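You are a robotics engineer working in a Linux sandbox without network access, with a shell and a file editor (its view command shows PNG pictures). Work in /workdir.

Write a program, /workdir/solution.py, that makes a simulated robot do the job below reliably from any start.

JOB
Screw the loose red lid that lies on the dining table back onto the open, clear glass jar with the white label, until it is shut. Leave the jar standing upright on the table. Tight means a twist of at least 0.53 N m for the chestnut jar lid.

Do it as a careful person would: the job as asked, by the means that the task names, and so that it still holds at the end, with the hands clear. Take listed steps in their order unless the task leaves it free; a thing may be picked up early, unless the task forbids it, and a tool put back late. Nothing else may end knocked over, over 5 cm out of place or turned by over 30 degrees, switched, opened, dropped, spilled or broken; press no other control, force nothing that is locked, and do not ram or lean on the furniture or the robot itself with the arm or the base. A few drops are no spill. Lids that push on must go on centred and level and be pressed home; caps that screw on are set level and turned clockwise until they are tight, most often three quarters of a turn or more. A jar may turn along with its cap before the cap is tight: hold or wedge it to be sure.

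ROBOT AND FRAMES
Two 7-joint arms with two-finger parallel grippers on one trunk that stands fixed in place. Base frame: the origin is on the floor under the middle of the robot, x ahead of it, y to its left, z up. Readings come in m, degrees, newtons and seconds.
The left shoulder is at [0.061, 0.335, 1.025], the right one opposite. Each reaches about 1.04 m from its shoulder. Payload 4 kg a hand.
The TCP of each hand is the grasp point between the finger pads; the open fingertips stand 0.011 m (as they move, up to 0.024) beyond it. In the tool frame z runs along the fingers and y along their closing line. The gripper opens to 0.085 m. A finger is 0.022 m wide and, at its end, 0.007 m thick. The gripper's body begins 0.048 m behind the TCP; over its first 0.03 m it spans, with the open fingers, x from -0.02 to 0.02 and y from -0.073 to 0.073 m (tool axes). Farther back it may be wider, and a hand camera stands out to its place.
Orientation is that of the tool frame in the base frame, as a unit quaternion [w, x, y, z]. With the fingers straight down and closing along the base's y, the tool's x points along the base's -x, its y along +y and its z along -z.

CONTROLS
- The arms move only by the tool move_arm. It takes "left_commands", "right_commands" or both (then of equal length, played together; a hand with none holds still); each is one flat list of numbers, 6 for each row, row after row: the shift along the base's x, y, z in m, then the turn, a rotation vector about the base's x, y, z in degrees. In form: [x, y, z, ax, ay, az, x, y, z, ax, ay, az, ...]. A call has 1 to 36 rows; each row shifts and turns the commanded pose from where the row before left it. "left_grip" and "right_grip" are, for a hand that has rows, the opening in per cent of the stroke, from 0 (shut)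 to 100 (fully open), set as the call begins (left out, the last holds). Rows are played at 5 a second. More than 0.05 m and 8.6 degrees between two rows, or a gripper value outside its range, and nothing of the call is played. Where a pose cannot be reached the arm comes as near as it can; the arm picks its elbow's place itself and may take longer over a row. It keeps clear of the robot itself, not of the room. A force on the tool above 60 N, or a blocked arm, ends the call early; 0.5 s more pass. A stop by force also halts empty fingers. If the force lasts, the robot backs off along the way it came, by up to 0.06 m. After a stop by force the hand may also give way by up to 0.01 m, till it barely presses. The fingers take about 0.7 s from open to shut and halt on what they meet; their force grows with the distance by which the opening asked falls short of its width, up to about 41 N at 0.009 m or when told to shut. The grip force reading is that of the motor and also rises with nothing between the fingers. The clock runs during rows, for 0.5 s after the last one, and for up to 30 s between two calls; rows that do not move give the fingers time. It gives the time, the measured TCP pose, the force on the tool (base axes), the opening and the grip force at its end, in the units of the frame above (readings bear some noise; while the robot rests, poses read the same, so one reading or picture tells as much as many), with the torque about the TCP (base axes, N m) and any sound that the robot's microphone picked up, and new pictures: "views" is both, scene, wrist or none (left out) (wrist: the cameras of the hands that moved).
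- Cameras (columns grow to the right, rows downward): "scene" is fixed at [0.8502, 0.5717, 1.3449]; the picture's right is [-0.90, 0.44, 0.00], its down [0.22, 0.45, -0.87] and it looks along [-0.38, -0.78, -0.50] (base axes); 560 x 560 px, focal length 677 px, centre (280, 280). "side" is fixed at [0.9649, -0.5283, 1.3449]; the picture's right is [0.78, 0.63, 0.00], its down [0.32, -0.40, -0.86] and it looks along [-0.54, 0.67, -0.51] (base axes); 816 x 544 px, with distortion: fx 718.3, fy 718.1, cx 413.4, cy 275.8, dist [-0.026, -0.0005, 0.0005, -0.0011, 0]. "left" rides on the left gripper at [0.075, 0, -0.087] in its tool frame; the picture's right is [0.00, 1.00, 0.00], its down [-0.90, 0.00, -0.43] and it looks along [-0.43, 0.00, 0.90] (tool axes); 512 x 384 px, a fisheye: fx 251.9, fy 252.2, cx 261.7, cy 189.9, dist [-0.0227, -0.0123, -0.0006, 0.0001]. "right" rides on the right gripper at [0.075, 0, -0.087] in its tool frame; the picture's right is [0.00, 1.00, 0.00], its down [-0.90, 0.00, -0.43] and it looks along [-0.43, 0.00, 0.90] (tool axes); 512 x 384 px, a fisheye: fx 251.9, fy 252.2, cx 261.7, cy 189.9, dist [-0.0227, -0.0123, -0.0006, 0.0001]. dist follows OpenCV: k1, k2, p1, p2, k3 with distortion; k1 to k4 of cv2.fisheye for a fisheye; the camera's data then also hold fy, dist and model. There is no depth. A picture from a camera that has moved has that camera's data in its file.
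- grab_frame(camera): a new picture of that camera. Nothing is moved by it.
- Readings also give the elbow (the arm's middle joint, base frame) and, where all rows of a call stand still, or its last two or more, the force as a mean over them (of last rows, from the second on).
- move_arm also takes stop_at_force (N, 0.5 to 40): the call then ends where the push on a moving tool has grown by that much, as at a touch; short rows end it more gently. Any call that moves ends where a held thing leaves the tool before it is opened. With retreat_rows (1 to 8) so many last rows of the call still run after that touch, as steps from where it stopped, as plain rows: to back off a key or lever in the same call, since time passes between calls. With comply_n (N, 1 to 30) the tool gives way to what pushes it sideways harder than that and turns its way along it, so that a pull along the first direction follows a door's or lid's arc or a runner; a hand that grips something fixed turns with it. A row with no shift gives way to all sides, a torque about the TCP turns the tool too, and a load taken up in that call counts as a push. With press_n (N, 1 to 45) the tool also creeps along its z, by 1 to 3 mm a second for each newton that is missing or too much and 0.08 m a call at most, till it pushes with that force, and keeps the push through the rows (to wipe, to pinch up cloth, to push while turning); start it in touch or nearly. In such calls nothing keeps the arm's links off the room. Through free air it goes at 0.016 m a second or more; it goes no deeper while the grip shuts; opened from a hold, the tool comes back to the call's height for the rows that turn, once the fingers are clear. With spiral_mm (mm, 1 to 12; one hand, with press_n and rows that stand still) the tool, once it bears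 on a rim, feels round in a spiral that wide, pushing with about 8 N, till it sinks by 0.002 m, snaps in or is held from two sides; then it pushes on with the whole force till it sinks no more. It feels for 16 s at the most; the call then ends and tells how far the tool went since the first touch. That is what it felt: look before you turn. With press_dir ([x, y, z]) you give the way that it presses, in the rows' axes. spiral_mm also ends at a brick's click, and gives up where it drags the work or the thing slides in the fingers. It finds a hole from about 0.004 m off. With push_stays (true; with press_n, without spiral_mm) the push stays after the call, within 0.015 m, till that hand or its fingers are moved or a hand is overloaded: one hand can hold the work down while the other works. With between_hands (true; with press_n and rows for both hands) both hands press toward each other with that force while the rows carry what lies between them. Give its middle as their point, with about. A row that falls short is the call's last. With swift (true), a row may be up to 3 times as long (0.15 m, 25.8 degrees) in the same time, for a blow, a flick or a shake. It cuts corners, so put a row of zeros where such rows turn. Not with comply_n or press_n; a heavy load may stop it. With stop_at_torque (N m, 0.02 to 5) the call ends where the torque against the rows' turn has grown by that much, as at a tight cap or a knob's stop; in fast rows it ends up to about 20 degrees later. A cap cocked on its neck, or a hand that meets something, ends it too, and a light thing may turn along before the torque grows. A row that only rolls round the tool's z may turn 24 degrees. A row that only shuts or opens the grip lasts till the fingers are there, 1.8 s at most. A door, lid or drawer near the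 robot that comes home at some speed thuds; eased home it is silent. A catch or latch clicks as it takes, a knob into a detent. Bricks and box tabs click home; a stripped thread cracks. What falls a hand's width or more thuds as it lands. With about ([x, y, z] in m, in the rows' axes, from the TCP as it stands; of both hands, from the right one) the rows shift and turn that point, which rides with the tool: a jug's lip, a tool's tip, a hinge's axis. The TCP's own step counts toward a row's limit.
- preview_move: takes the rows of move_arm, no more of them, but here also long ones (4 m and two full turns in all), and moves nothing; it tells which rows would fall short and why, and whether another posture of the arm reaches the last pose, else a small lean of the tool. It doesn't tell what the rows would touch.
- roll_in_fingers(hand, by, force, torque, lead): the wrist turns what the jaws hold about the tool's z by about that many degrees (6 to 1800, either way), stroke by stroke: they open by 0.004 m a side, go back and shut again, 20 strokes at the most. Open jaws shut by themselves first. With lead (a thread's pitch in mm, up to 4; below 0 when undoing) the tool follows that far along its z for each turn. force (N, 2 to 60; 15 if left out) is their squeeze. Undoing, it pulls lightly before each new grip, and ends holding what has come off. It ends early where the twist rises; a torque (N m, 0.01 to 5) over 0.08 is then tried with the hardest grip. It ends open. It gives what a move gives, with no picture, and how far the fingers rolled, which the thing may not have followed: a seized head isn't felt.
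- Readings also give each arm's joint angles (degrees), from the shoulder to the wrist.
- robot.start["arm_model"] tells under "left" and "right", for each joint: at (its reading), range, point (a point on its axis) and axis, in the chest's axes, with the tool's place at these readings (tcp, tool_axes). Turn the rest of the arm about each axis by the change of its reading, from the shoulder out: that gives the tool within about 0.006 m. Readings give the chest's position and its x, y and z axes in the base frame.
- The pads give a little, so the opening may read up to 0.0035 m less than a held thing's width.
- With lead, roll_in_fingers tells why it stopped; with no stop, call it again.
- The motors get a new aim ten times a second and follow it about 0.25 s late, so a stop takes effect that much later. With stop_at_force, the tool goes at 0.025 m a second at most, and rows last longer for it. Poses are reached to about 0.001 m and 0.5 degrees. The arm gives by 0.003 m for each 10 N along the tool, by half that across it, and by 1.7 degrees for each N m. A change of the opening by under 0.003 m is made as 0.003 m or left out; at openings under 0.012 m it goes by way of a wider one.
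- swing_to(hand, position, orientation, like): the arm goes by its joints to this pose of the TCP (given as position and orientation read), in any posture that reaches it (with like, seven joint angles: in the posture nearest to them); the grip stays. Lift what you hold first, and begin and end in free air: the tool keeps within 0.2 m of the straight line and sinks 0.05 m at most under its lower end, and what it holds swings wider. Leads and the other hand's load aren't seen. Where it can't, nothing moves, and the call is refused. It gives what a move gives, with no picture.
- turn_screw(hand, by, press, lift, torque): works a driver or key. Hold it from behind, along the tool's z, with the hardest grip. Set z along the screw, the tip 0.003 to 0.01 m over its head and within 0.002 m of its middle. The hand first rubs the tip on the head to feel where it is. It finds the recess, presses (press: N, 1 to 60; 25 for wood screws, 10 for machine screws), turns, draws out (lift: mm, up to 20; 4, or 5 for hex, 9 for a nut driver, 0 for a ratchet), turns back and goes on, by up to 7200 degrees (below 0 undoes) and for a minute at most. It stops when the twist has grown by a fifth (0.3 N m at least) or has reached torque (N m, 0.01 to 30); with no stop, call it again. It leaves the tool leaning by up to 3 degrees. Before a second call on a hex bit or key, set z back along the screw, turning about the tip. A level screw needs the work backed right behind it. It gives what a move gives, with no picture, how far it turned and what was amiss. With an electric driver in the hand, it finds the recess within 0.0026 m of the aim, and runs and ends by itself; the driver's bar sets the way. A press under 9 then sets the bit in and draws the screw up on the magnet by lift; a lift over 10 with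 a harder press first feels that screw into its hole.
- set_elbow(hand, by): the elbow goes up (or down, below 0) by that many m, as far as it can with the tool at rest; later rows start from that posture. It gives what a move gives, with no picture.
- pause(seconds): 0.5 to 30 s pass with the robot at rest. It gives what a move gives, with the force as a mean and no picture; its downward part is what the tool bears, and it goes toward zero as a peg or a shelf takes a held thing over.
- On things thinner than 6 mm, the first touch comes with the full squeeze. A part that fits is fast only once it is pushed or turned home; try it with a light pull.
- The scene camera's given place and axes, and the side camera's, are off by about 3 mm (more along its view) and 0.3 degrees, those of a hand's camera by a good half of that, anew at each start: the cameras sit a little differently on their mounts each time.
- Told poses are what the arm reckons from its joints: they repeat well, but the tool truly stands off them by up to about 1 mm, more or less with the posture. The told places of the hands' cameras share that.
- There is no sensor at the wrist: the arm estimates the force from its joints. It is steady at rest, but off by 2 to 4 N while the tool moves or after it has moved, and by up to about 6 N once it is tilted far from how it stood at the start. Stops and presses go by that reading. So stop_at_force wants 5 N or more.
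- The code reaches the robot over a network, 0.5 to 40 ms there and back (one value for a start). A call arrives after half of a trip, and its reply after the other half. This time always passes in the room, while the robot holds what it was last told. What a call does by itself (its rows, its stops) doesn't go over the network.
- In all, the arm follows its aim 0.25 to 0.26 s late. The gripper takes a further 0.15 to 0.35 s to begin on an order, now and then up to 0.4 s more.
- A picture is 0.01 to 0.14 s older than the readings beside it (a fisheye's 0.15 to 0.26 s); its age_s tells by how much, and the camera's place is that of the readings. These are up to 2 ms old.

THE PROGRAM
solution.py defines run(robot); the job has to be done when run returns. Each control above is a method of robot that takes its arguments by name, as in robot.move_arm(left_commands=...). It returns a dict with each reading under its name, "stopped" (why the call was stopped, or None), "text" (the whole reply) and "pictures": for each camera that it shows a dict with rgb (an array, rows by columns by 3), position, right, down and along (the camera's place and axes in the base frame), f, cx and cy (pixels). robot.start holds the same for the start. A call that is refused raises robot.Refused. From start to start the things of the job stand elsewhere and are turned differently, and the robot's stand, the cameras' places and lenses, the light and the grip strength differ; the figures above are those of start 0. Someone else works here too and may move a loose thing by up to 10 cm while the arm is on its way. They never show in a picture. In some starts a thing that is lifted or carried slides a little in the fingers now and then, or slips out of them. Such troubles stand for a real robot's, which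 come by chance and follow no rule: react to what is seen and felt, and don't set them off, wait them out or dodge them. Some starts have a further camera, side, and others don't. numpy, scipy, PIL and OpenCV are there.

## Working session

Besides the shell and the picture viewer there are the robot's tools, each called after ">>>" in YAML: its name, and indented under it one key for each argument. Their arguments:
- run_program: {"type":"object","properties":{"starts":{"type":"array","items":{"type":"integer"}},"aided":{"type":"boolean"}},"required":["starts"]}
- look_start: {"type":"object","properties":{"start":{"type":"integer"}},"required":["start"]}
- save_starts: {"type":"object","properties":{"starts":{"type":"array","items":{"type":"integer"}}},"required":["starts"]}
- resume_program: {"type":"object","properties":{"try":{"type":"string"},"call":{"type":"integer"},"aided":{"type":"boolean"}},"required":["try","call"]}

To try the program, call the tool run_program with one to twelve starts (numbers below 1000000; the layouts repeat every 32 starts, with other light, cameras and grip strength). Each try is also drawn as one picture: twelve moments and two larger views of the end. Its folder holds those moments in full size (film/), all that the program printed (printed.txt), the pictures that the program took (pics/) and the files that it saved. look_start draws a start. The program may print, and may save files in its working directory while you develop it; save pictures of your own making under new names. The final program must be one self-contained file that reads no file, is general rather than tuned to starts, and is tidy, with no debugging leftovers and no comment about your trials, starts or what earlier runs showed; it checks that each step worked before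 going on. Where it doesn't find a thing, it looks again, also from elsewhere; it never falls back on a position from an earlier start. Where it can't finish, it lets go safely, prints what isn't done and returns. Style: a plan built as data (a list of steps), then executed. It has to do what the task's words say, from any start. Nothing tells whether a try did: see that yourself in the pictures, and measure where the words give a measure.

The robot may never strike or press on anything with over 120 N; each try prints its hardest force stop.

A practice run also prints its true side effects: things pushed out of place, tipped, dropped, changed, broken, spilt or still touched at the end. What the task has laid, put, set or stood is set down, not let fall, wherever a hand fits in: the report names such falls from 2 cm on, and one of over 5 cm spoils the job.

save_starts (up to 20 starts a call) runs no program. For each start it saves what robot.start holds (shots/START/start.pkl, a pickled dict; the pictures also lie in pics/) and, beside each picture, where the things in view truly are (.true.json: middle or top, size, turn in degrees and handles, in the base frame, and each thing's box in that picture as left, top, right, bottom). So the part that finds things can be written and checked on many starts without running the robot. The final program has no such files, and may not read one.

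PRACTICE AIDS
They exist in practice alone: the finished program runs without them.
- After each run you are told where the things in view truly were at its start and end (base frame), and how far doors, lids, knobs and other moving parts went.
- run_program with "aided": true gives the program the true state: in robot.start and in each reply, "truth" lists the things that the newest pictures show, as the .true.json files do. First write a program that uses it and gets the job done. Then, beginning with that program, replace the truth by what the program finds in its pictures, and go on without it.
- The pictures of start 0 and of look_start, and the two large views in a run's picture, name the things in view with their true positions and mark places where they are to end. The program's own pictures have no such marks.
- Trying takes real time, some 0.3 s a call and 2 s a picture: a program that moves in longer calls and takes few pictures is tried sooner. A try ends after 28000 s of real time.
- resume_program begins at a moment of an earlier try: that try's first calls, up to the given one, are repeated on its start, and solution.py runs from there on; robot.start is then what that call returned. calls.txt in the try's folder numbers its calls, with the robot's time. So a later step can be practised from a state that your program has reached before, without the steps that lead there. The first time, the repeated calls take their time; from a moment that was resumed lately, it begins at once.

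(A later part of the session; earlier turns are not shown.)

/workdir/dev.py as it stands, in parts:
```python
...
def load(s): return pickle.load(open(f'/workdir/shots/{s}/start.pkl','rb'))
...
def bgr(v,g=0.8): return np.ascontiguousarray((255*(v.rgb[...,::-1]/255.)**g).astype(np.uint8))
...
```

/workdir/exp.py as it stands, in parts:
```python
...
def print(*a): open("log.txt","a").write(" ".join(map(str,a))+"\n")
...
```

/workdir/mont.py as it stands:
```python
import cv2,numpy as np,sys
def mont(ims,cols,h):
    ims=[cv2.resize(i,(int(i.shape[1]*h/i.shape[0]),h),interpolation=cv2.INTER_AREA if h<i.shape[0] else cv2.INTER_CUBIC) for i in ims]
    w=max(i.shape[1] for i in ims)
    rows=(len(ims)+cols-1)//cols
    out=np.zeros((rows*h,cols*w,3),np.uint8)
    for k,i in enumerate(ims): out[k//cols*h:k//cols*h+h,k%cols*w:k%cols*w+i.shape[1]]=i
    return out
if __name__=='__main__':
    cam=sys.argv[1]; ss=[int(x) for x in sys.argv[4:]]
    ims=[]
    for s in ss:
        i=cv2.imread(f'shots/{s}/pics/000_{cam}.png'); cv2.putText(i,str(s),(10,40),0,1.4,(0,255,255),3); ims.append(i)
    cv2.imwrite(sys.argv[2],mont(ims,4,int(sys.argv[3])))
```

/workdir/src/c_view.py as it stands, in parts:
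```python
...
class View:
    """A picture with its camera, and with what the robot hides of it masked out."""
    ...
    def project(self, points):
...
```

View /workdir/view/a.png

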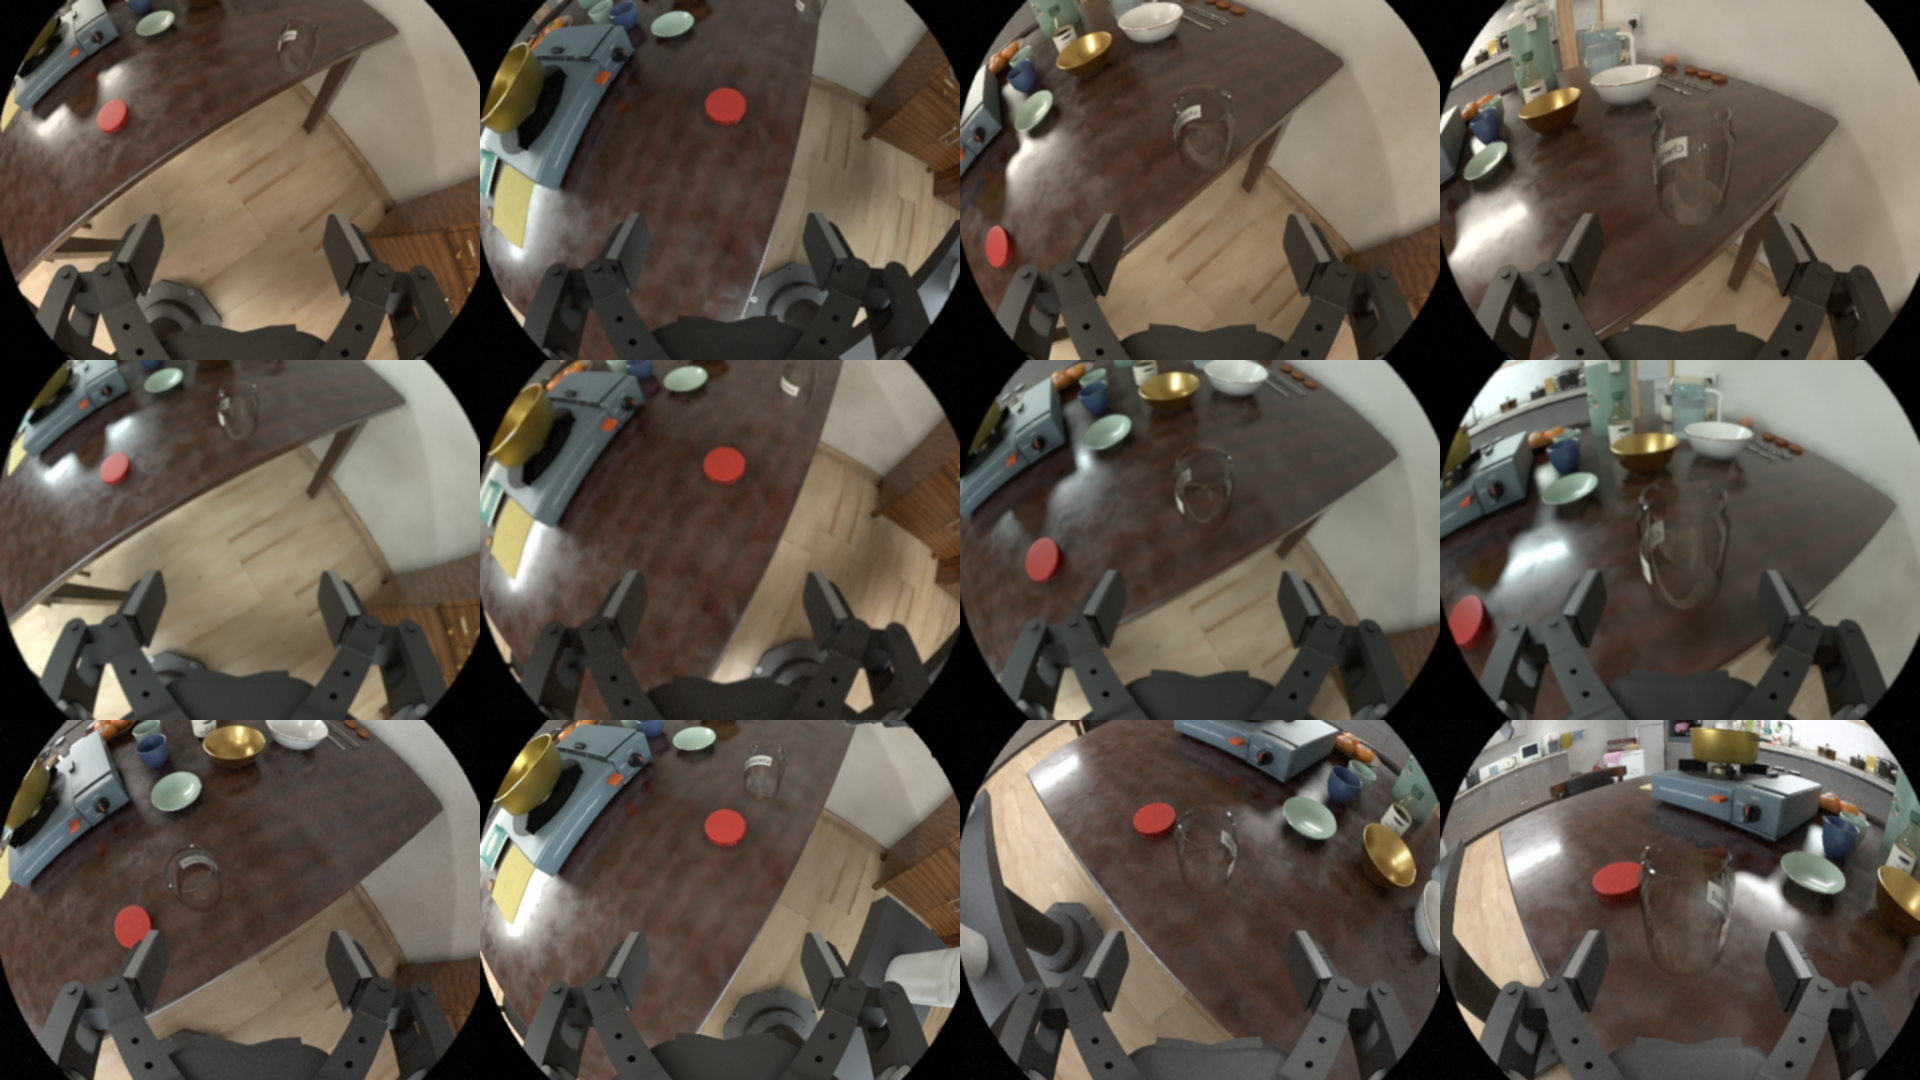

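```bash
cd /workdir && ls && cat src/a_head.py src/b_geom.py
```

```text
dev.py
exp.py
explib.py
lib.py
m2.py
mont.py
pics
runs
shots
solution.py
src
start0
summ.py
view
"""Screws the loose red lid back onto the open glass jar.

One hand holds the jar from the side, the other turns the lid from above. Where the turning hand
cannot reach the jar, the jar is carried to a clear spot on the table and afterwards put back.
"""
from dataclasses import dataclass, field

import cv2
import numpy as np
from scipy import ndimage
from scipy.optimize import minimize
from scipy.spatial.transform import Rotation

HANDS = ("left", "right")
UP = np.array([0.0, 0.0, 1.0])

# The things (m, degrees); heights on the jar count from its foot.
LID_RADIUS, LID_HEIGHT = 0.035, 0.0143
JAR_RADIUS, JAR_HEIGHT, RIM_RADIUS = 0.036, 0.100, 0.0305
LABEL_LOW, LABEL_HIGH, LABEL_HALF_ARC = 0.0295, 0.0545, 51.5
TABLE_HEIGHTS = (0.62, 0.88)


# ---------------------------------------------------------------- geometry

def unit(v):
    v = np.asarray(v, float)
    return v / np.maximum(np.linalg.norm(v, axis=-1, keepdims=True), 1e-12)


def wrap(degrees):
    return (degrees + 180.0) % 360.0 - 180.0


def bearing(v):
    return float(np.degrees(np.arctan2(v[1], v[0])))


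def toward(degrees):
    """Level unit vectors for bearings."""
    a = np.radians(degrees)
    return np.stack([np.cos(a), np.sin(a), np.zeros_like(a)], -1)


def at_height(p, z):
    return np.array([p[0], p[1], z], float)


def apart(a, b):
    """Distance between two places, seen from above."""
    return float(np.hypot(a[0] - b[0], a[1] - b[1]))


def turn_by(rotvec_degrees):
    return Rotation.from_rotvec(rotvec_degrees, degrees=True).as_matrix()


def turn_between(a, b):
    """Rotation vector (degrees) that takes the axes a to the axes b."""
    return Rotation.from_matrix(b @ a.T).as_rotvec(degrees=True)


def tool_axes(heading, pitch):
    """Fingers along the heading and pitched down, closing line level, camera on the upper side."""
    z = toward(heading) * np.cos(np.radians(pitch)) - UP * np.sin(np.radians(pitch))
    y = toward(heading - 90.0)
    return np.column_stack([np.cross(y, z), y, z])


def ring(centre, radius, axis=UP, count=72):
    u = unit(np.cross(axis, [0.0, 1.0, 0.0] if abs(axis[1]) < 0.9 else [1.0, 0.0, 0.0]))
    a = np.linspace(0, 2 * np.pi, count, endpoint=False)[:, None]
    return centre + radius * (np.cos(a) * u + np.sin(a) * np.cross(axis, u))


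class ArmModel:
    """Forward and inverse kinematics of one arm, from the model that the robot tells."""

    def __init__(self, start, hand):
        model = start["arm_model"][hand]
        chest, origin = np.array(start["chest axes"]).T, np.array(start["chest position"])
        self.at, self.range = np.array(model["at"]), np.array(model["range"])
        self.points = np.array(model["point"]) @ chest.T + origin
        self.axes = unit(np.array(model["axis"]) @ chest.T)
        self.tcp = chest @ model["tcp"] + origin
        self.tool = chest @ np.array(model["tool_axes"]).T
        self.shoulder = self.points[1]

    def forward(self, joints):
        """TCP, tool axes, and a point on and the direction of each joint's axis."""
        turn, shift, points, axes = np.eye(3), np.zeros(3), [], []
        for p, a, angle in zip(self.points, self.axes, np.radians(np.asarray(joints) - self.at)):
            points.append(turn @ p + shift)
            axes.append(turn @ a)
            step = cv2.Rodrigues(a * angle)[0]
            shift, turn = turn @ (p - step @ p) + shift, turn @ step
        return turn @ self.tcp + shift, turn @ self.tool, np.array(points), np.array(axes)

    def solve(self, position, axes):
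        """Joint angles with the elbow up that reach the pose well inside their ranges, or None."""
        wrist = position - np.linalg.norm(self.tcp - self.points[5]) * axes[:, 2]
        out = bearing(wrist - self.shoulder)
        pitch = np.degrees(np.arcsin(np.clip(-axes[2, 2], -1, 1)))
        joints = np.array([out * self.axes[0, 2], 50.0, 0.0, 85.0, 0.0, pitch - 45.0, 0.0])
        tool = self.forward(joints)
        joints[6] = np.clip(turn_between(tool[1], axes) @ tool[3][6], -150, 150)
        low, high = self.range[:, 0] + 6, self.range[:, 1] - 6
        low[3] = 22.0
        for _ in range(40):
            tcp, now, points, lines = self.forward(joints)
            miss = np.r_[position - tcp, 0.3 * np.radians(turn_between(now, axes))]
            if np.linalg.norm(miss) < 5e-4:
                return joints
            jacobian = np.vstack([np.cross(lines, tcp - points).T, 0.3 * lines.T]) * [1, 1, 0.4, 1, 1, 1, 1]
            step = np.degrees(jacobian.T @ np.linalg.solve(jacobian @ jacobian.T + 1e-4 * np.eye(6), miss))
            step[2] *= 0.4
            joints = np.clip(joints + step * min(1.0, 20.0 / np.abs(step).max()), low, high)
        return None


def hand_balls(position, axes, width):
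    """The gripper and its camera as balls: rows of x, y, z and radius."""
    out, reach = width / 2 + 0.004, 0.024 - 0.013 * (width / 0.085) ** 3
    balls = [(0, 0, -0.075, 0.036), (0, 0, -0.11, 0.047), (0, 0, -0.15, 0.047),
             (0.080, 0, -0.100, 0.022), (0.055, 0, -0.115, 0.022)]
    for side in (-1, 1):
        balls += [(x, side * out, reach - z, 0.008) for x in (-0.005, 0.005) for z in (0.006, 0.018, 0.030)]
        balls += [(0, side * (out + 0.008), reach - 0.044, 0.016), (0, side * (out + 0.010), -0.050, 0.020),
                  (0, side * 0.050, -0.072, 0.022), (0, side * 0.028, -0.062, 0.020)]
    balls = np.array(balls, float)
    return np.column_stack([position + balls[:, :3] @ axes.T, balls[:, 3]])


def arm_balls(model, joints):
    """The links of an arm as balls."""
    tcp, axes, points, _ = model.forward(joints)
    chain = np.vstack([points, tcp - 0.15 * axes[:, 2]])
    centres = np.vstack([np.linspace(a, b, 6) for a, b in zip(chain, chain[1:])])
    return np.column_stack([centres, np.full(len(centres), 0.052)])
```

```bash
cd /workdir && cat src/c_view.py src/d_lid.py dev.py && cat lib.py explib.py && nproc && free -g
```

```text
# ---------------------------------------------------------------- pictures

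def sample(image, pixels):
    """Bilinear values of an image at pixels of any shape (..., 2)."""
    flat = pixels.reshape(-1, 2).astype(np.float32)
    grid = np.resize(flat, (-(-len(flat) // 1024), 1024, 2))
    values = cv2.remap(image, grid, None, cv2.INTER_LINEAR, borderValue=0)
    return values.reshape(-1, *image.shape[2:])[:len(flat)].reshape(*pixels.shape[:-1], *image.shape[2:])


class View:
    """A picture with its camera, and with what the robot hides of it masked out."""

    def __init__(self, name, picture, balls):
        self.name = name
        self.position = np.array(picture["position"], float)
        self.axes = unit(np.array([picture["right"], picture["down"], picture["along"]]))
        self.focal = np.array([picture["f"], picture.get("fy", picture["f"])], float)
        self.middle = np.array([picture["cx"], picture["cy"]], float)
        self.lens = np.array(picture.get("dist", np.zeros(5)), float)
        self.fisheye = picture.get("model") == "fisheye"
        self.rgb = cv2.GaussianBlur(np.asarray(picture["rgb"], np.float32), (0, 0), 0.7)
        r, g, b = np.moveaxis(self.rgb, 2, 0)
        self.red = (r - g - 0.6 * np.abs(g - b)) / (r + 60)
        self.light = np.log((r + 2 * g + b) / 4 + 20)
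        self.open = self._unhidden(balls)

    def project(self, points):
        x, y, z = np.moveaxis((np.asarray(points) - self.position) @ self.axes.T, -1, 0)
        k = self.lens
        if self.fisheye:
            r = np.hypot(x, y) + 1e-9
            a = np.arctan2(r, z)
            a2 = np.minimum(a * a, 2.5)
            scale = a * (1 + a2 * (k[0] + a2 * (k[1] + a2 * (k[2] + a2 * k[3])))) / r
            u, v = x * scale, y * scale
        else:
            z = np.maximum(z, 1e-3)
            u, v = x / z, y / z
            r2 = np.minimum(u * u + v * v, 1.5)
            scale = 1 + r2 * (k[0] + r2 * (k[1] + r2 * k[4]))
            u, v = (u * scale + 2 * k[2] * u * v + k[3] * (r2 + 2 * u * u),
                    v * scale + 2 * k[3] * u * v + k[2] * (r2 + 2 * v * v))
        return np.stack([u, v], -1) * self.focal + self.middle

    def rays(self, pixels):
        flat = ((np.asarray(pixels, float) - self.middle) / self.focal).reshape(-1, 1, 2)
        undistort = cv2.fisheye.undistortPoints if self.fisheye else cv2.undistortPoints
        flat = undistort(flat, np.eye(3), self.lens).reshape(-1, 2)
        return unit(np.column_stack([flat, np.ones(len(flat))]) @ self.axes)

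    def shows(self, pixels):
        return sample(self.open, pixels) > 0.99

    def _unhidden(self, balls):
        rows, columns = self.red.shape
        mask = np.ones((rows, columns), np.float32)
        if self.fisheye:
            v, u = np.mgrid[:rows, :columns]
            mask[np.hypot(u - self.middle[0], v - self.middle[1]) > 1.0 * self.focal[0]] = 0
        for *centre, radius in balls:
            sight = np.array(centre) - self.position
            distance = np.linalg.norm(sight)
            if distance > 1.1 * radius and sight @ self.axes[2] > (0.1 if self.fisheye else 0.6) * distance:
                outline = ring(centre, radius / np.sqrt(1 - (radius / distance) ** 2), sight / distance, 16)
                cv2.fillPoly(mask, [np.clip(self.project(outline), -4000, 4000).astype(np.int32)], 0)
        mask[[0, -1], :] = mask[:, [0, -1]] = 0
        return mask


# ---------------------------------------------------------------- finding the lid

def lid_edges(centre, axis):
    """The lid's upper and lower edge."""
    return np.vstack([ring(centre + side * (LID_HEIGHT / 2 - 0.0005) * axis, LID_RADIUS, axis) for side in (1, -1)])


def lid_outline(view, centre, axis):
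    """Which edge points form the outline in a view, with their pixels and outward normals."""
    pixels = view.project(lid_edges(centre, axis))
    hull = cv2.convexHull(pixels.astype(np.float32), returnPoints=False).ravel()
    pixels = pixels[hull]
    along = unit(np.roll(pixels, -1, 0) - pixels) + unit(pixels - np.roll(pixels, 1, 0))
    normals = unit(along[:, ::-1] * [1, -1])
    return hull, pixels, normals * np.sign(np.sum(normals * (pixels - pixels.mean(0))))


def fit_lid(views, pose, guess, reaches=(8, 4, 2.5, 2.5)):
    """Fits the lid's outline to the edge of the red; pose(parameters) gives its centre and axis.

    Returns the parameters and the share of the visible outline that then lies on such an edge.
    """
    guess, share = np.array(guess, float), 0.0
    for reach in reaches:
        rows, misses, weights, visible = [], [], [], 0
        nudged = [lid_edges(*pose(guess + 1e-4 * e)) for e in np.eye(len(guess))]
        for view in views:
            hull, pixels, normals = lid_outline(view, *pose(guess))
            offsets = np.arange(-reach - 1, reach + 1.1, 0.25)
            lines = pixels[:, None] + offsets[:, None] * normals[:, None]
            colour = sample(view.rgb, lines)
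            red = colour[..., 0] - colour[..., 1]
            drop = red[:, :-8] - red[:, 8:]
            best = drop.argmax(1)
            strength = drop.max(1)
            peak = np.clip(drop - 0.7 * strength[:, None], 1e-9, None) * (np.abs(np.arange(drop.shape[1]) - best[:, None]) < 8)
            miss = peak @ offsets[4:-4] / peak.sum(1)
            clear = view.shows(pixels + miss[:, None] * normals)
            visible += clear.sum()
            good = clear & (strength > 10) & (red[np.arange(len(best)), best] > 28)
            rows.append(np.column_stack([np.sum((view.project(n[hull]) - pixels) * normals, 1) / 1e-4 for n in nudged])[good])
            misses.append(miss[good])
            weights.append(np.minimum(strength[good], 40) / 40)
        rows, misses, weights = np.vstack(rows), np.concatenate(misses), np.concatenate(weights)
        if len(misses) < 20:
            return guess, 0.0
        step = np.zeros(len(guess))
        for scale in (reach, reach / 2, reach / 3, reach / 3):
            w = weights / (1 + ((misses - rows @ step) / scale) ** 2) ** 2
            step = np.linalg.solve(rows.T @ (rows * w[:, None]) + 10.0 * np.eye(len(guess)), rows.T @ (w * misses))
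        guess += step
        share = np.sum(np.abs(misses - rows @ step) < 1.8) / max(visible, 40)
    return guess, share


def redness(views, centre):
    """How many views' worth of red a lid lying there would cover, less what would contradict it."""
    total = 0.0
    for view in views:
        inside = view.project(np.vstack([ring(centre, r * LID_RADIUS, count=16) for r in (0.3, 0.6, 0.85)]))
        around = view.project(ring(centre, 1.7 * LID_RADIUS, count=48))
        red = [np.mean((sample(view.red, p) > 0.27) & view.shows(p)) for p in (inside, around)]
        total += 1.5 * red[0] - red[1] - 0.5 * view.shows(inside).mean()
    return total


def find_lid(views, table=None):
    """The centre of the lid as it lies flat, or None. Without a table height, that is found too."""
    guesses = []
    for view in views:
        mask = cv2.morphologyEx(((view.red > 0.3) * view.open).astype(np.uint8), cv2.MORPH_OPEN, np.ones((3, 3)))
        count, _, stats, middles = cv2.connectedComponentsWithStats(mask)
        for k in np.argsort(-stats[1:, cv2.CC_STAT_AREA])[:6] + 1:
            ray = view.rays([middles[k]])[0]
            heights = np.arange(*TABLE_HEIGHTS, 0.01) if table is None else [table + LID_HEIGHT / 2]
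            if stats[k, cv2.CC_STAT_AREA] > 40 and ray[2] < -0.1:
                places = [view.position + ray * (z - view.position[2]) / ray[2] for z in heights]
                guesses.append(max(((redness(views, p), p) for p in places), key=lambda g: g[0]))
    for _, place in sorted(guesses, key=lambda g: -g[0])[:4]:
        if table is None:
            centre, share = fit_lid(views, lambda p: (p, UP), place, (12, 8, 4, 2.5))
        else:
            centre, share = fit_lid(views, lambda p: (at_height(p, place[2]), UP), place[:2], (16, 8, 4, 2.5))
            centre = at_height(centre, place[2])
        if share > 0.5 and redness(views, centre) > 0.6:
            return centre
    return None


import glob,json,pickle,os
exec(''.join(open(f).read() for f in sorted(glob.glob('/workdir/src/[a-f]_*.py'))))
np.set_printoptions(precision=4,suppress=True,linewidth=200)
from mont import mont
def load(s): return pickle.load(open(f'/workdir/shots/{s}/start.pkl','rb'))
def truth(s):
    th={}
    for f in glob.glob(f'/workdir/shots/{s}/pics/*.true.json'):
        for t in json.load(open(f))['things']: th[t['name']]=t
    return th
def balls_of(start,rd):
    out=[]
    for h in HANDS:
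        q=rd[h+'_orientation']
        out+=[arm_balls(ArmModel(start,h),rd[h+'_joint angles']),hand_balls(np.array(rd[h+'_position']),Rotation.from_quat(q,scalar_first=True).as_matrix(),rd[h+'_width'])]
    return np.vstack(out)
def start_views(s):
    d=load(s); b=balls_of(d,d)
    return [View(n,p,b) for n,p in d['pictures'].items()]
def bgr(v,g=0.8): return np.ascontiguousarray((255*(v.rgb[...,::-1]/255.)**g).astype(np.uint8))
def pic(run,name):
    f=glob.glob(f'/workdir/runs/{run}_*/pics/{name}*.png')[0]
    p=json.load(open(f[:-4]+'.json')); p['rgb']=cv2.imread(f)[...,::-1].copy(); return p
def draw(im,v,pts,col=(0,255,0),k=1):
    for u in v.project(pts).reshape(-1,2): cv2.circle(im,(int((u[0]+0.5)*k*4-2),int((u[1]+0.5)*k*4-2)),3,col,-1,cv2.LINE_AA,2)
import numpy as np, cv2, pickle, json
from scipy.spatial.transform import Rotation as Rot
def unit(v):
    v=np.asarray(v,float); return v/np.linalg.norm(v)
def rot(axis,deg): return Rot.from_rotvec(unit(axis)*np.radians(deg)).as_matrix()
def q2m(q): return Rot.from_quat([q[1],q[2],q[3],q[0]]).as_matrix()
def m2q(R):
    x,y,z,w=Rot.from_matrix(R).as_quat(); return [float(w),float(x),float(y),float(z)]
def tool(heading,pitch):
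    """z points along heading, pitched down; x (camera side) up/forward"""
    h,p=np.radians([heading,pitch])
    z=np.array([np.cos(h)*np.cos(p),np.sin(h)*np.cos(p),-np.sin(p)])
    y=np.array([np.sin(h),-np.cos(h),0]); return np.column_stack([np.cross(y,z),y,z])
class Arm:
    def __init__(s,start,hand):
        m=start['arm_model'][hand]; C=np.array(start['chest axes']).T; c=np.array(start['chest position'])
        s.at=np.array(m['at']); s.range=np.array(m['range']); s.pt=np.array(m['point'])@C.T+c
        s.ax=np.array(m['axis'])@C.T; s.ax/=np.linalg.norm(s.ax,axis=1)[:,None]
        s.tcp=C@m['tcp']+c; s.R=C@np.array(m['tool_axes']).T
    def fk(s,q):
        R=np.eye(3); t=np.zeros(3); P=[];A=[]
        for p,a,d in zip(s.pt,s.ax,np.radians(np.asarray(q)-s.at)):
            P.append(R@p+t);A.append(R@a)
            r=cv2.Rodrigues(a*d)[0]; t=R@(p-r@p)+t; R=R@r
        return R@s.tcp+t,R@s.R,np.array(P),np.array(A)
    def ik(s,p,R,q0,n=60):
        q=np.array(q0,float)
        for i in range(n):
            t,r,P,A=s.fk(q)
            e=np.r_[p-t,0.3*cv2.Rodrigues(R@r.T)[0].ravel()]
            if np.linalg.norm(e)<3e-4: break
            J=np.vstack([np.cross(A,t-P).T,0.3*A.T])
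            dq=np.degrees(J.T@np.linalg.solve(J@J.T+1e-4*np.eye(6),e))
            q=np.clip(q+dq*min(1,15/np.abs(dq).max()),s.range[:,0],s.range[:,1])
        return q,np.linalg.norm(e)
def project(cam,P):
    d=np.asarray(P,float)-cam['position']
    x,y,z=d@np.asarray(cam['right']),d@np.asarray(cam['down']),d@np.asarray(cam['along'])
    k=cam.get('dist'); 
    if cam.get('model')=='fisheye':
        r=np.hypot(x,y)+1e-12; th=np.arctan2(r,z); t2=th*th
        s=th*(1+t2*(k[0]+t2*(k[1]+t2*(k[2]+t2*k[3]))))/r; u,v=x*s,y*s
    else:
        z=np.maximum(z,1e-3); u,v=x/z,y/z
        if k is not None:
            r2=np.minimum(u*u+v*v,2); s=1+r2*(k[0]+r2*(k[1]+r2*k[4]))
            u,v=u*s+2*k[2]*u*v+k[3]*(r2+2*u*u),v*s+k[2]*(r2+2*v*v)+2*k[3]*u*v
    return np.stack([cam['cx']+cam['f']*u,cam['cy']+cam.get('fy',cam['f'])*v],-1)
def load(s): return pickle.load(open(f'/workdir/shots/{s}/start.pkl','rb'))
def truth(s):
    import glob
    th={}
    for f in glob.glob(f'/workdir/shots/{s}/pics/*.true.json'):
        for t in json.load(open(f))['things']: th[t['name']]=t
    return th

np.set_printoptions(precision=4,suppress=True,linewidth=200)
class Bot:
    def __init__(s,robot):
        s.r=robot; s.last=robot.start
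        if 'left_position' not in s.last: s.last=robot.pause(seconds=0.5)
        s.cmd={h:s.pose(h) for h in ('left','right')}
    def pose(s,h): return np.array(s.last[h+'_position']),q2m(s.last[h+'_orientation'])
    def show(s,h,tag=''):
        l=s.last; R=s.pose(h)[1]
        print(f"{tag} t={l['clock']:.1f} {h[0]} p={l[h+'_position']} z={R[:2,2].round(3)} hd={np.degrees(np.arctan2(R[0,1],-R[1,1])):.1f} F={l[h+'_wrist_force']} T={l[h+'_ft_torque']} w={l[h+'_width']}", (l['stopped'] or '')[:110], l.get('sound',''))
    def go(s,h,p,R=None,grip=None,step=0.04,turn=8,tag='',**kw):
        p0,R0=s.cmd[h]; R=R0 if R is None else R
        d=np.asarray(p)-p0; w=np.degrees(Rot.from_matrix(R@R0.T).as_rotvec())
        n=max(1,int(np.ceil(max(np.linalg.norm(d)/step,np.linalg.norm(w)/turn))))
        s.rows(h,[np.r_[d,w]/n]*n,grip,tag,**kw)
    def rows(s,h,rows,grip=None,tag='',**kw):
        if grip is not None: kw[h+'_grip']=grip
        for i in range(0,len(rows),36):
            s.last=s.r.move_arm(**{h+'_commands':[float(x) for r in rows[i:i+36] for x in r]},**kw)
        t=np.sum(rows,0); p,R=s.cmd[h]
        s.cmd[h]=(p+t[:3],Rot.from_rotvec(np.radians(t[3:])).as_matrix()@R)
        if s.last['stopped'] or 'press_n' in kw: s.cmd[h]=s.pose(h)
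        if tag is not None: s.show(h,tag)
    def grip(s,h,g,tag='grip'): s.rows(h,[[0]*6],g,tag)
    def swing(s,h,p,R,like=None,tag='swing'):
        kw={} if like is None else dict(like=[float(x) for x in like])
        s.last=s.r.swing_to(hand=h,position=[float(x) for x in p],orientation=m2q(R),**kw); s.show(h,tag); s.cmd[h]=(np.array(p),R)
    def pic(s,*cams):
        for c in cams:
            r=s.r.grab_frame(camera=c)
        return r
def tr(r):
    o={}; out=[]
    for t in r.get('truth') or []:
        if t['name'] in ('chestnut jar','chestnut jar lid'): out.append(f"{t['name'][9:]} {t['centre']} yaw {t['yaw']} tilt {t['tilt']} z {t['foot_top_z']}"); o[t['name'][9:]]=np.array(t['centre'])
    print('     ',' | '.join(out))
    return o
2
               total        used        free      shared  buff/cache   available
Mem:               3           0           3           0           0           3
Swap:              0           0           0
```

```bash
cd /workdir && cat exp.py && cat mont.py m2.py && python3 - <<'E'
import pickle
d=pickle.load(open('runs/010_start1/data.pkl','rb'))
for e in d: print(e['tag'],e['cam'],e['truth'].keys() if e['truth'] else None, {k:(v['centre'],v['yaw']) for k,v in e['truth'].items() if 'chestnut' in k})
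E
ls runs; ls runs/010_start1 runs/010_start1/pics
```

```text
import pickle
def q2m(q): return Rotation.from_quat(q,scalar_first=True).as_matrix()
def m2q(R): return [float(x) for x in Rotation.from_matrix(R).as_quat(scalar_first=True)]
Rot=Rotation
def print(*a): open("log.txt","a").write(" ".join(map(str,a))+"\n")
def run(robot):
    b=Bot(robot); M={h:ArmModel(robot.start,h) for h in HANDS}; data=[]
    def balls():
        return np.vstack([x for h in HANDS for x in (arm_balls(M[h],b.last[h+'_joint angles']),hand_balls(*b.pose(h),b.last[h+'_width']))])
    state={t['name']:t for t in robot.start['truth']}
    def shot(tag,*cams):
        for c in cams:
            r=robot.grab_frame(camera=c); state.update({t['name']:t for t in r['truth']})
            data.append(dict(tag=tag,cam=c,pic=r['pictures'][c],balls=balls(),truth=dict(state)))
    for c,p in robot.start['pictures'].items(): data.append(dict(tag='start',cam=c,pic=p,balls=balls(),truth=dict(state)))
    lid=find_lid([View(c,p,balls()) for c,p in robot.start['pictures'].items()]); table=0.75
    def viewpose(h,aim,back,up,pitch,dh=0):
        hd=bearing(aim-M[h].shoulder)+dh; R=tool_axes(hd,pitch)
        cam=at_height(aim,table+up)-back*toward(hd)
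        return cam-R@[0.075,0,-0.087],R
    def swing(h,p,R):
        q=M[h].solve(p,R)
        try: b.swing(h,p,R,q); return True
        except robot.Refused as e: print('REFUSED',h,p,q,e)
    swing('right',*viewpose('right',lid+[0.05,-0.25,0],0.22,0.36,50)); b.last=robot.pause(seconds=0.5); shot('s1','right')
    swing('left',*viewpose('left',lid+[0.0,0.0,0],0.22,0.36,50)); b.last=robot.pause(seconds=0.5); shot('s1','left')
    fixed=[c for c in robot.start['pictures'] if c not in HANDS]
    shot('s1',*fixed)
    jar=np.array(state['chestnut jar']['centre']); hd=bearing(jar-M['right'].shoulder)
    if apart(jar,M['right'].shoulder)<0.62: hd=45
    g=at_height(jar,table+0.047)
    for tag,back,pitch,up in (('c1',0.20,40,0),('c2',0.14,25,0.01),('c3',0.08,15,0.02)):
        R=tool_axes(hd,pitch); b.go('right',g-back*R[:,2]+up*UP,R); shot(tag,'right')
        j=np.array(state['chestnut jar']['centre'])
        if apart(j,jar)>0.005: print('MOVED',j-jar); jar=j; g=at_height(jar,table+0.047)
        if tag=='c1': shot(tag,'left',*fixed)
    R=tool_axes(hd,40); b.go('right',g-0.22*R[:,2],R)
    for tag,back,up in (('l1',0.05,0.16),('l2',0.02,0.12)):
        for pitch in (90,80,70,60,50):
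            R=tool_axes(bearing(lid-M['left'].shoulder),pitch); p=lid-back*toward(bearing(lid-M['left'].shoulder))+up*UP
            if M['left'].solve(p,R) is not None: b.go('left',p,R); shot(tag,'left'); break
    pickle.dump(data,open('data.pkl','wb'))
import cv2,numpy as np,sys
def mont(ims,cols,h):
    ims=[cv2.resize(i,(int(i.shape[1]*h/i.shape[0]),h),interpolation=cv2.INTER_AREA if h<i.shape[0] else cv2.INTER_CUBIC) for i in ims]
    w=max(i.shape[1] for i in ims)
    rows=(len(ims)+cols-1)//cols
    out=np.zeros((rows*h,cols*w,3),np.uint8)
    for k,i in enumerate(ims): out[k//cols*h:k//cols*h+h,k%cols*w:k%cols*w+i.shape[1]]=i
    return out
if __name__=='__main__':
    cam=sys.argv[1]; ss=[int(x) for x in sys.argv[4:]]
    ims=[]
    for s in ss:
        i=cv2.imread(f'shots/{s}/pics/000_{cam}.png'); cv2.putText(i,str(s),(10,40),0,1.4,(0,255,255),3); ims.append(i)
    cv2.imwrite(sys.argv[2],mont(ims,4,int(sys.argv[3])))
import sys,cv2,glob,numpy as np
from mont import mont
run=glob.glob(f'runs/{sys.argv[1]}_*')[0]; cols=int(sys.argv[2]); h=int(sys.argv[3]); ims=[]
for n in sys.argv[4:]:
    for f in sorted(glob.glob(f'{run}/pics/{n}*.png')):
        i=cv2.imread(f); i=(255*(i/255.)**0.8).astype(np.uint8); cv2.putText(i,f.split('/')[-1][:-4],(5,20),0,0.6,(0,255,255),2); ims.append(i)
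cv2.imwrite('view/a.png',mont(ims,cols,h))
start scene dict_keys(['chestnut jar']) {'chestnut jar': ([0.831, 0.093, 0.8], 61.0)}
start right dict_keys(['chestnut jar']) {'chestnut jar': ([0.831, 0.093, 0.8], 61.0)}
start left dict_keys(['chestnut jar']) {'chestnut jar': ([0.831, 0.093, 0.8], 61.0)}
start side dict_keys(['chestnut jar']) {'chestnut jar': ([0.831, 0.093, 0.8], 61.0)}
s1 right dict_keys(['chestnut jar', 'chestnut jar lid']) {'chestnut jar': ([0.831, 0.093, 0.8], 61.0), 'chestnut jar lid': ([0.707, 0.071, 0.757], -45.0)}
s1 left dict_keys(['chestnut jar', 'chestnut jar lid', 'cartridge lock lever', 'table stove knob']) {'chestnut jar': ([0.831, 0.093, 0.8], 61.0), 'chestnut jar lid': ([0.707, 0.071, 0.757], -45.0)}
s1 scene dict_keys(['chestnut jar', 'chestnut jar lid', 'cartridge lock lever', 'table stove knob']) {'chestnut jar': ([0.831, 0.093, 0.8], 61.0), 'chestnut jar lid': ([0.707, 0.071, 0.757], -45.0)}
s1 side dict_keys(['chestnut jar', 'chestnut jar lid', 'cartridge lock lever', 'table stove knob']) {'chestnut jar': ([0.831, 0.093, 0.8], 61.0), 'chestnut jar lid': ([0.707, 0.071, 0.757], -45.0)}
c1 right dict_keys(['chestnut jar', 'chestnut jar lid', 'cartridge lock lever', 'table stove knob', 'side dish', 'brass bowl', 'tea cup', 'cartridge cover']) {'chestnut jar': ([0.831, 0.093, 0.8], 61.0), 'chestnut jar lid': ([0.707, 0.071, 0.757], -45.0)}
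c1 left dict_keys(['chestnut jar', 'chestnut jar lid', 'cartridge lock lever', 'table stove knob', 'side dish', 'brass bowl', 'tea cup', 'cartridge cover']) {'chestnut jar': ([0.831, 0.093, 0.8], 61.0), 'chestnut jar lid': ([0.707, 0.071, 0.757], -45.0)}
c1 scene dict_keys(['chestnut jar', 'chestnut jar lid', 'cartridge lock lever', 'table stove knob', 'side dish', 'brass bowl', 'tea cup', 'cartridge cover']) {'chestnut jar': ([0.831, 0.093, 0.8], 61.0), 'chestnut jar lid': ([0.707, 0.071, 0.757], -45.0)}
c1 side dict_keys(['chestnut jar', 'chestnut jar lid', 'cartridge lock lever', 'table stove knob', 'side dish', 'brass bowl', 'tea cup', 'cartridge cover']) {'chestnut jar': ([0.831, 0.093, 0.8], 61.0), 'chestnut jar lid': ([0.707, 0.071, 0.757], -45.0)}
c2 right dict_keys(['chestnut jar', 'chestnut jar lid', 'cartridge lock lever', 'table stove knob', 'side dish', 'brass bowl', 'tea cup', 'cartridge cover', 'table gas stove', 'noodle pot', 'gas cartridge']) {'chestnut jar': ([0.831, 0.093, 0.8], 61.0), 'chestnut jar lid': ([0.707, 0.071, 0.757], -45.0)}
c3 right dict_keys(['chestnut jar', 'chestnut jar lid', 'cartridge lock lever', 'table stove knob', 'side dish', 'brass bowl', 'tea cup', 'cartridge cover', 'table gas stove', 'noodle pot', 'gas cartridge', 'table soy sauce bottle', 'lid']) {'chestnut jar': ([0.843, 0.035, 0.8], 63.0), 'chestnut jar lid': ([0.707, 0.071, 0.757], -45.0)}
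l1 left dict_keys(['chestnut jar', 'chestnut jar lid', 'cartridge lock lever', 'table stove knob', 'side dish', 'brass bowl', 'tea cup', 'cartridge cover', 'table gas stove', 'noodle pot', 'gas cartridge', 'table soy sauce bottle', 'lid']) {'chestnut jar': ([0.843, 0.035, 0.8], 63.0), 'chestnut jar lid': ([0.707, 0.071, 0.757], -45.0)}
l2 left dict_keys(['chestnut jar', 'chestnut jar lid', 'cartridge lock lever', 'table stove knob', 'side dish', 'brass bowl', 'tea cup', 'cartridge cover', 'table gas stove', 'noodle pot', 'gas cartridge', 'table soy sauce bottle', 'lid']) {'chestnut jar': ([0.843, 0.035, 0.8], 63.0), 'chestnut jar lid': ([0.707, 0.071, 0.757], -45.0)}
003_start0
004_start0
005_start0
006_start0
007_start0
008_start0
009_start0
010_start1
010_start11
010_start15
010_start21
010_start24
010_start28
010_start3
010_start7
011_start34
011_start36
011_start37
011_start41
011_start45
011_start48
011_start52
011_start55
011_start57
011_start59
011_start61
011_start62
runs/010_start1:
calls.txt
data.pkl
film
film.png
pics
printed.txt
solution.py

runs/010_start1/pics:
000_left.json
000_left.png
000_right.json
000_right.png
000_scene.json
000_scene.png
000_side.json
000_side.png
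004_right.json
004_right.png
008_left.json
008_left.png
009_scene.json
009_scene.png
010_side.json
010_side.png
012_right.json
012_right.png
013_left.json
013_left.png
014_scene.json
014_scene.png
015_side.json
015_side.png
017_right.json
017_right.png
019_right.json
019_right.png
023_left.json
023_left.png
025_left.json
025_left.png
```

View /workdir/start0/pics/000_side.png

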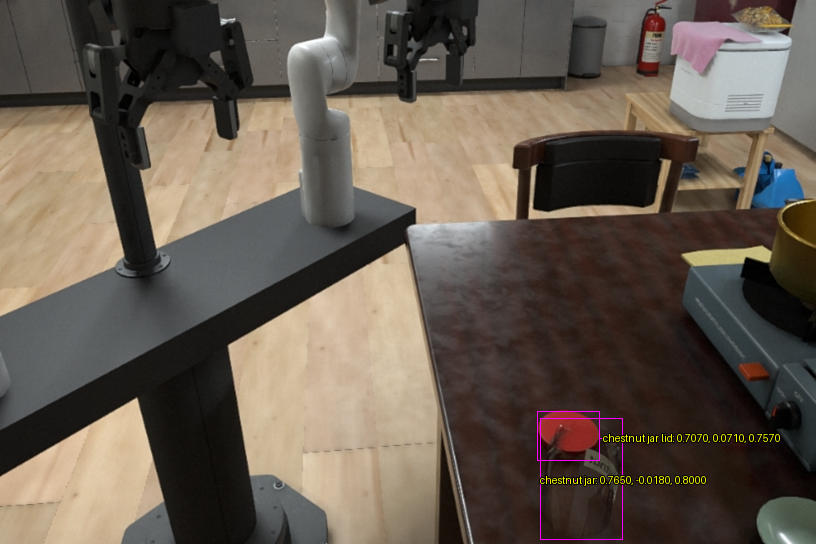

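View /workdir/start0/pics/000_scene.png

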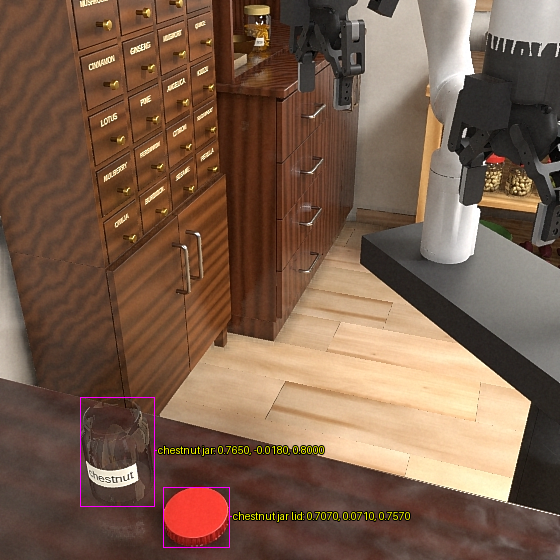

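```bash
cd /workdir && cat >> dev.py <<'E'
RUNS=sorted(glob.glob('/workdir/runs/01[01]_start*'))
def data(r): return pickle.load(open(r+'/data.pkl','rb'))
def jar_crop(v,c,size=300,half=0.085,g=0.6):
    u=v.project(np.array(c)); s=np.linalg.norm(v.project(np.array(c)+half*v.axes[0])-u)
    k=size/(2*s); M=np.array([[k,0,size/2-k*u[0]],[0,k,size/2-k*u[1]]])
    return cv2.warpAffine(bgr(v,g),M,(size,size),flags=cv2.INTER_CUBIC),M
E
python3 - <<'E'
from dev import *
ims=[]
for r in RUNS[:6]:
    for e in data(r):
        if (e['tag'],e['cam']) in (('c1','right'),('c1','left'),('c2','right'),('c3','right'),('c1','scene')):
            v=View(e['cam'],e['pic'],e['balls']); im,M=jar_crop(v,e['truth']['chestnut jar']['centre'])
            cv2.putText(im,r.split('start')[1]+e['tag']+e['cam'],(5,20),0,0.6,(0,255,255),1); ims.append(im)
cv2.imwrite('view/a.png',mont(ims,5,300))
E
```

```text
(no output)
```

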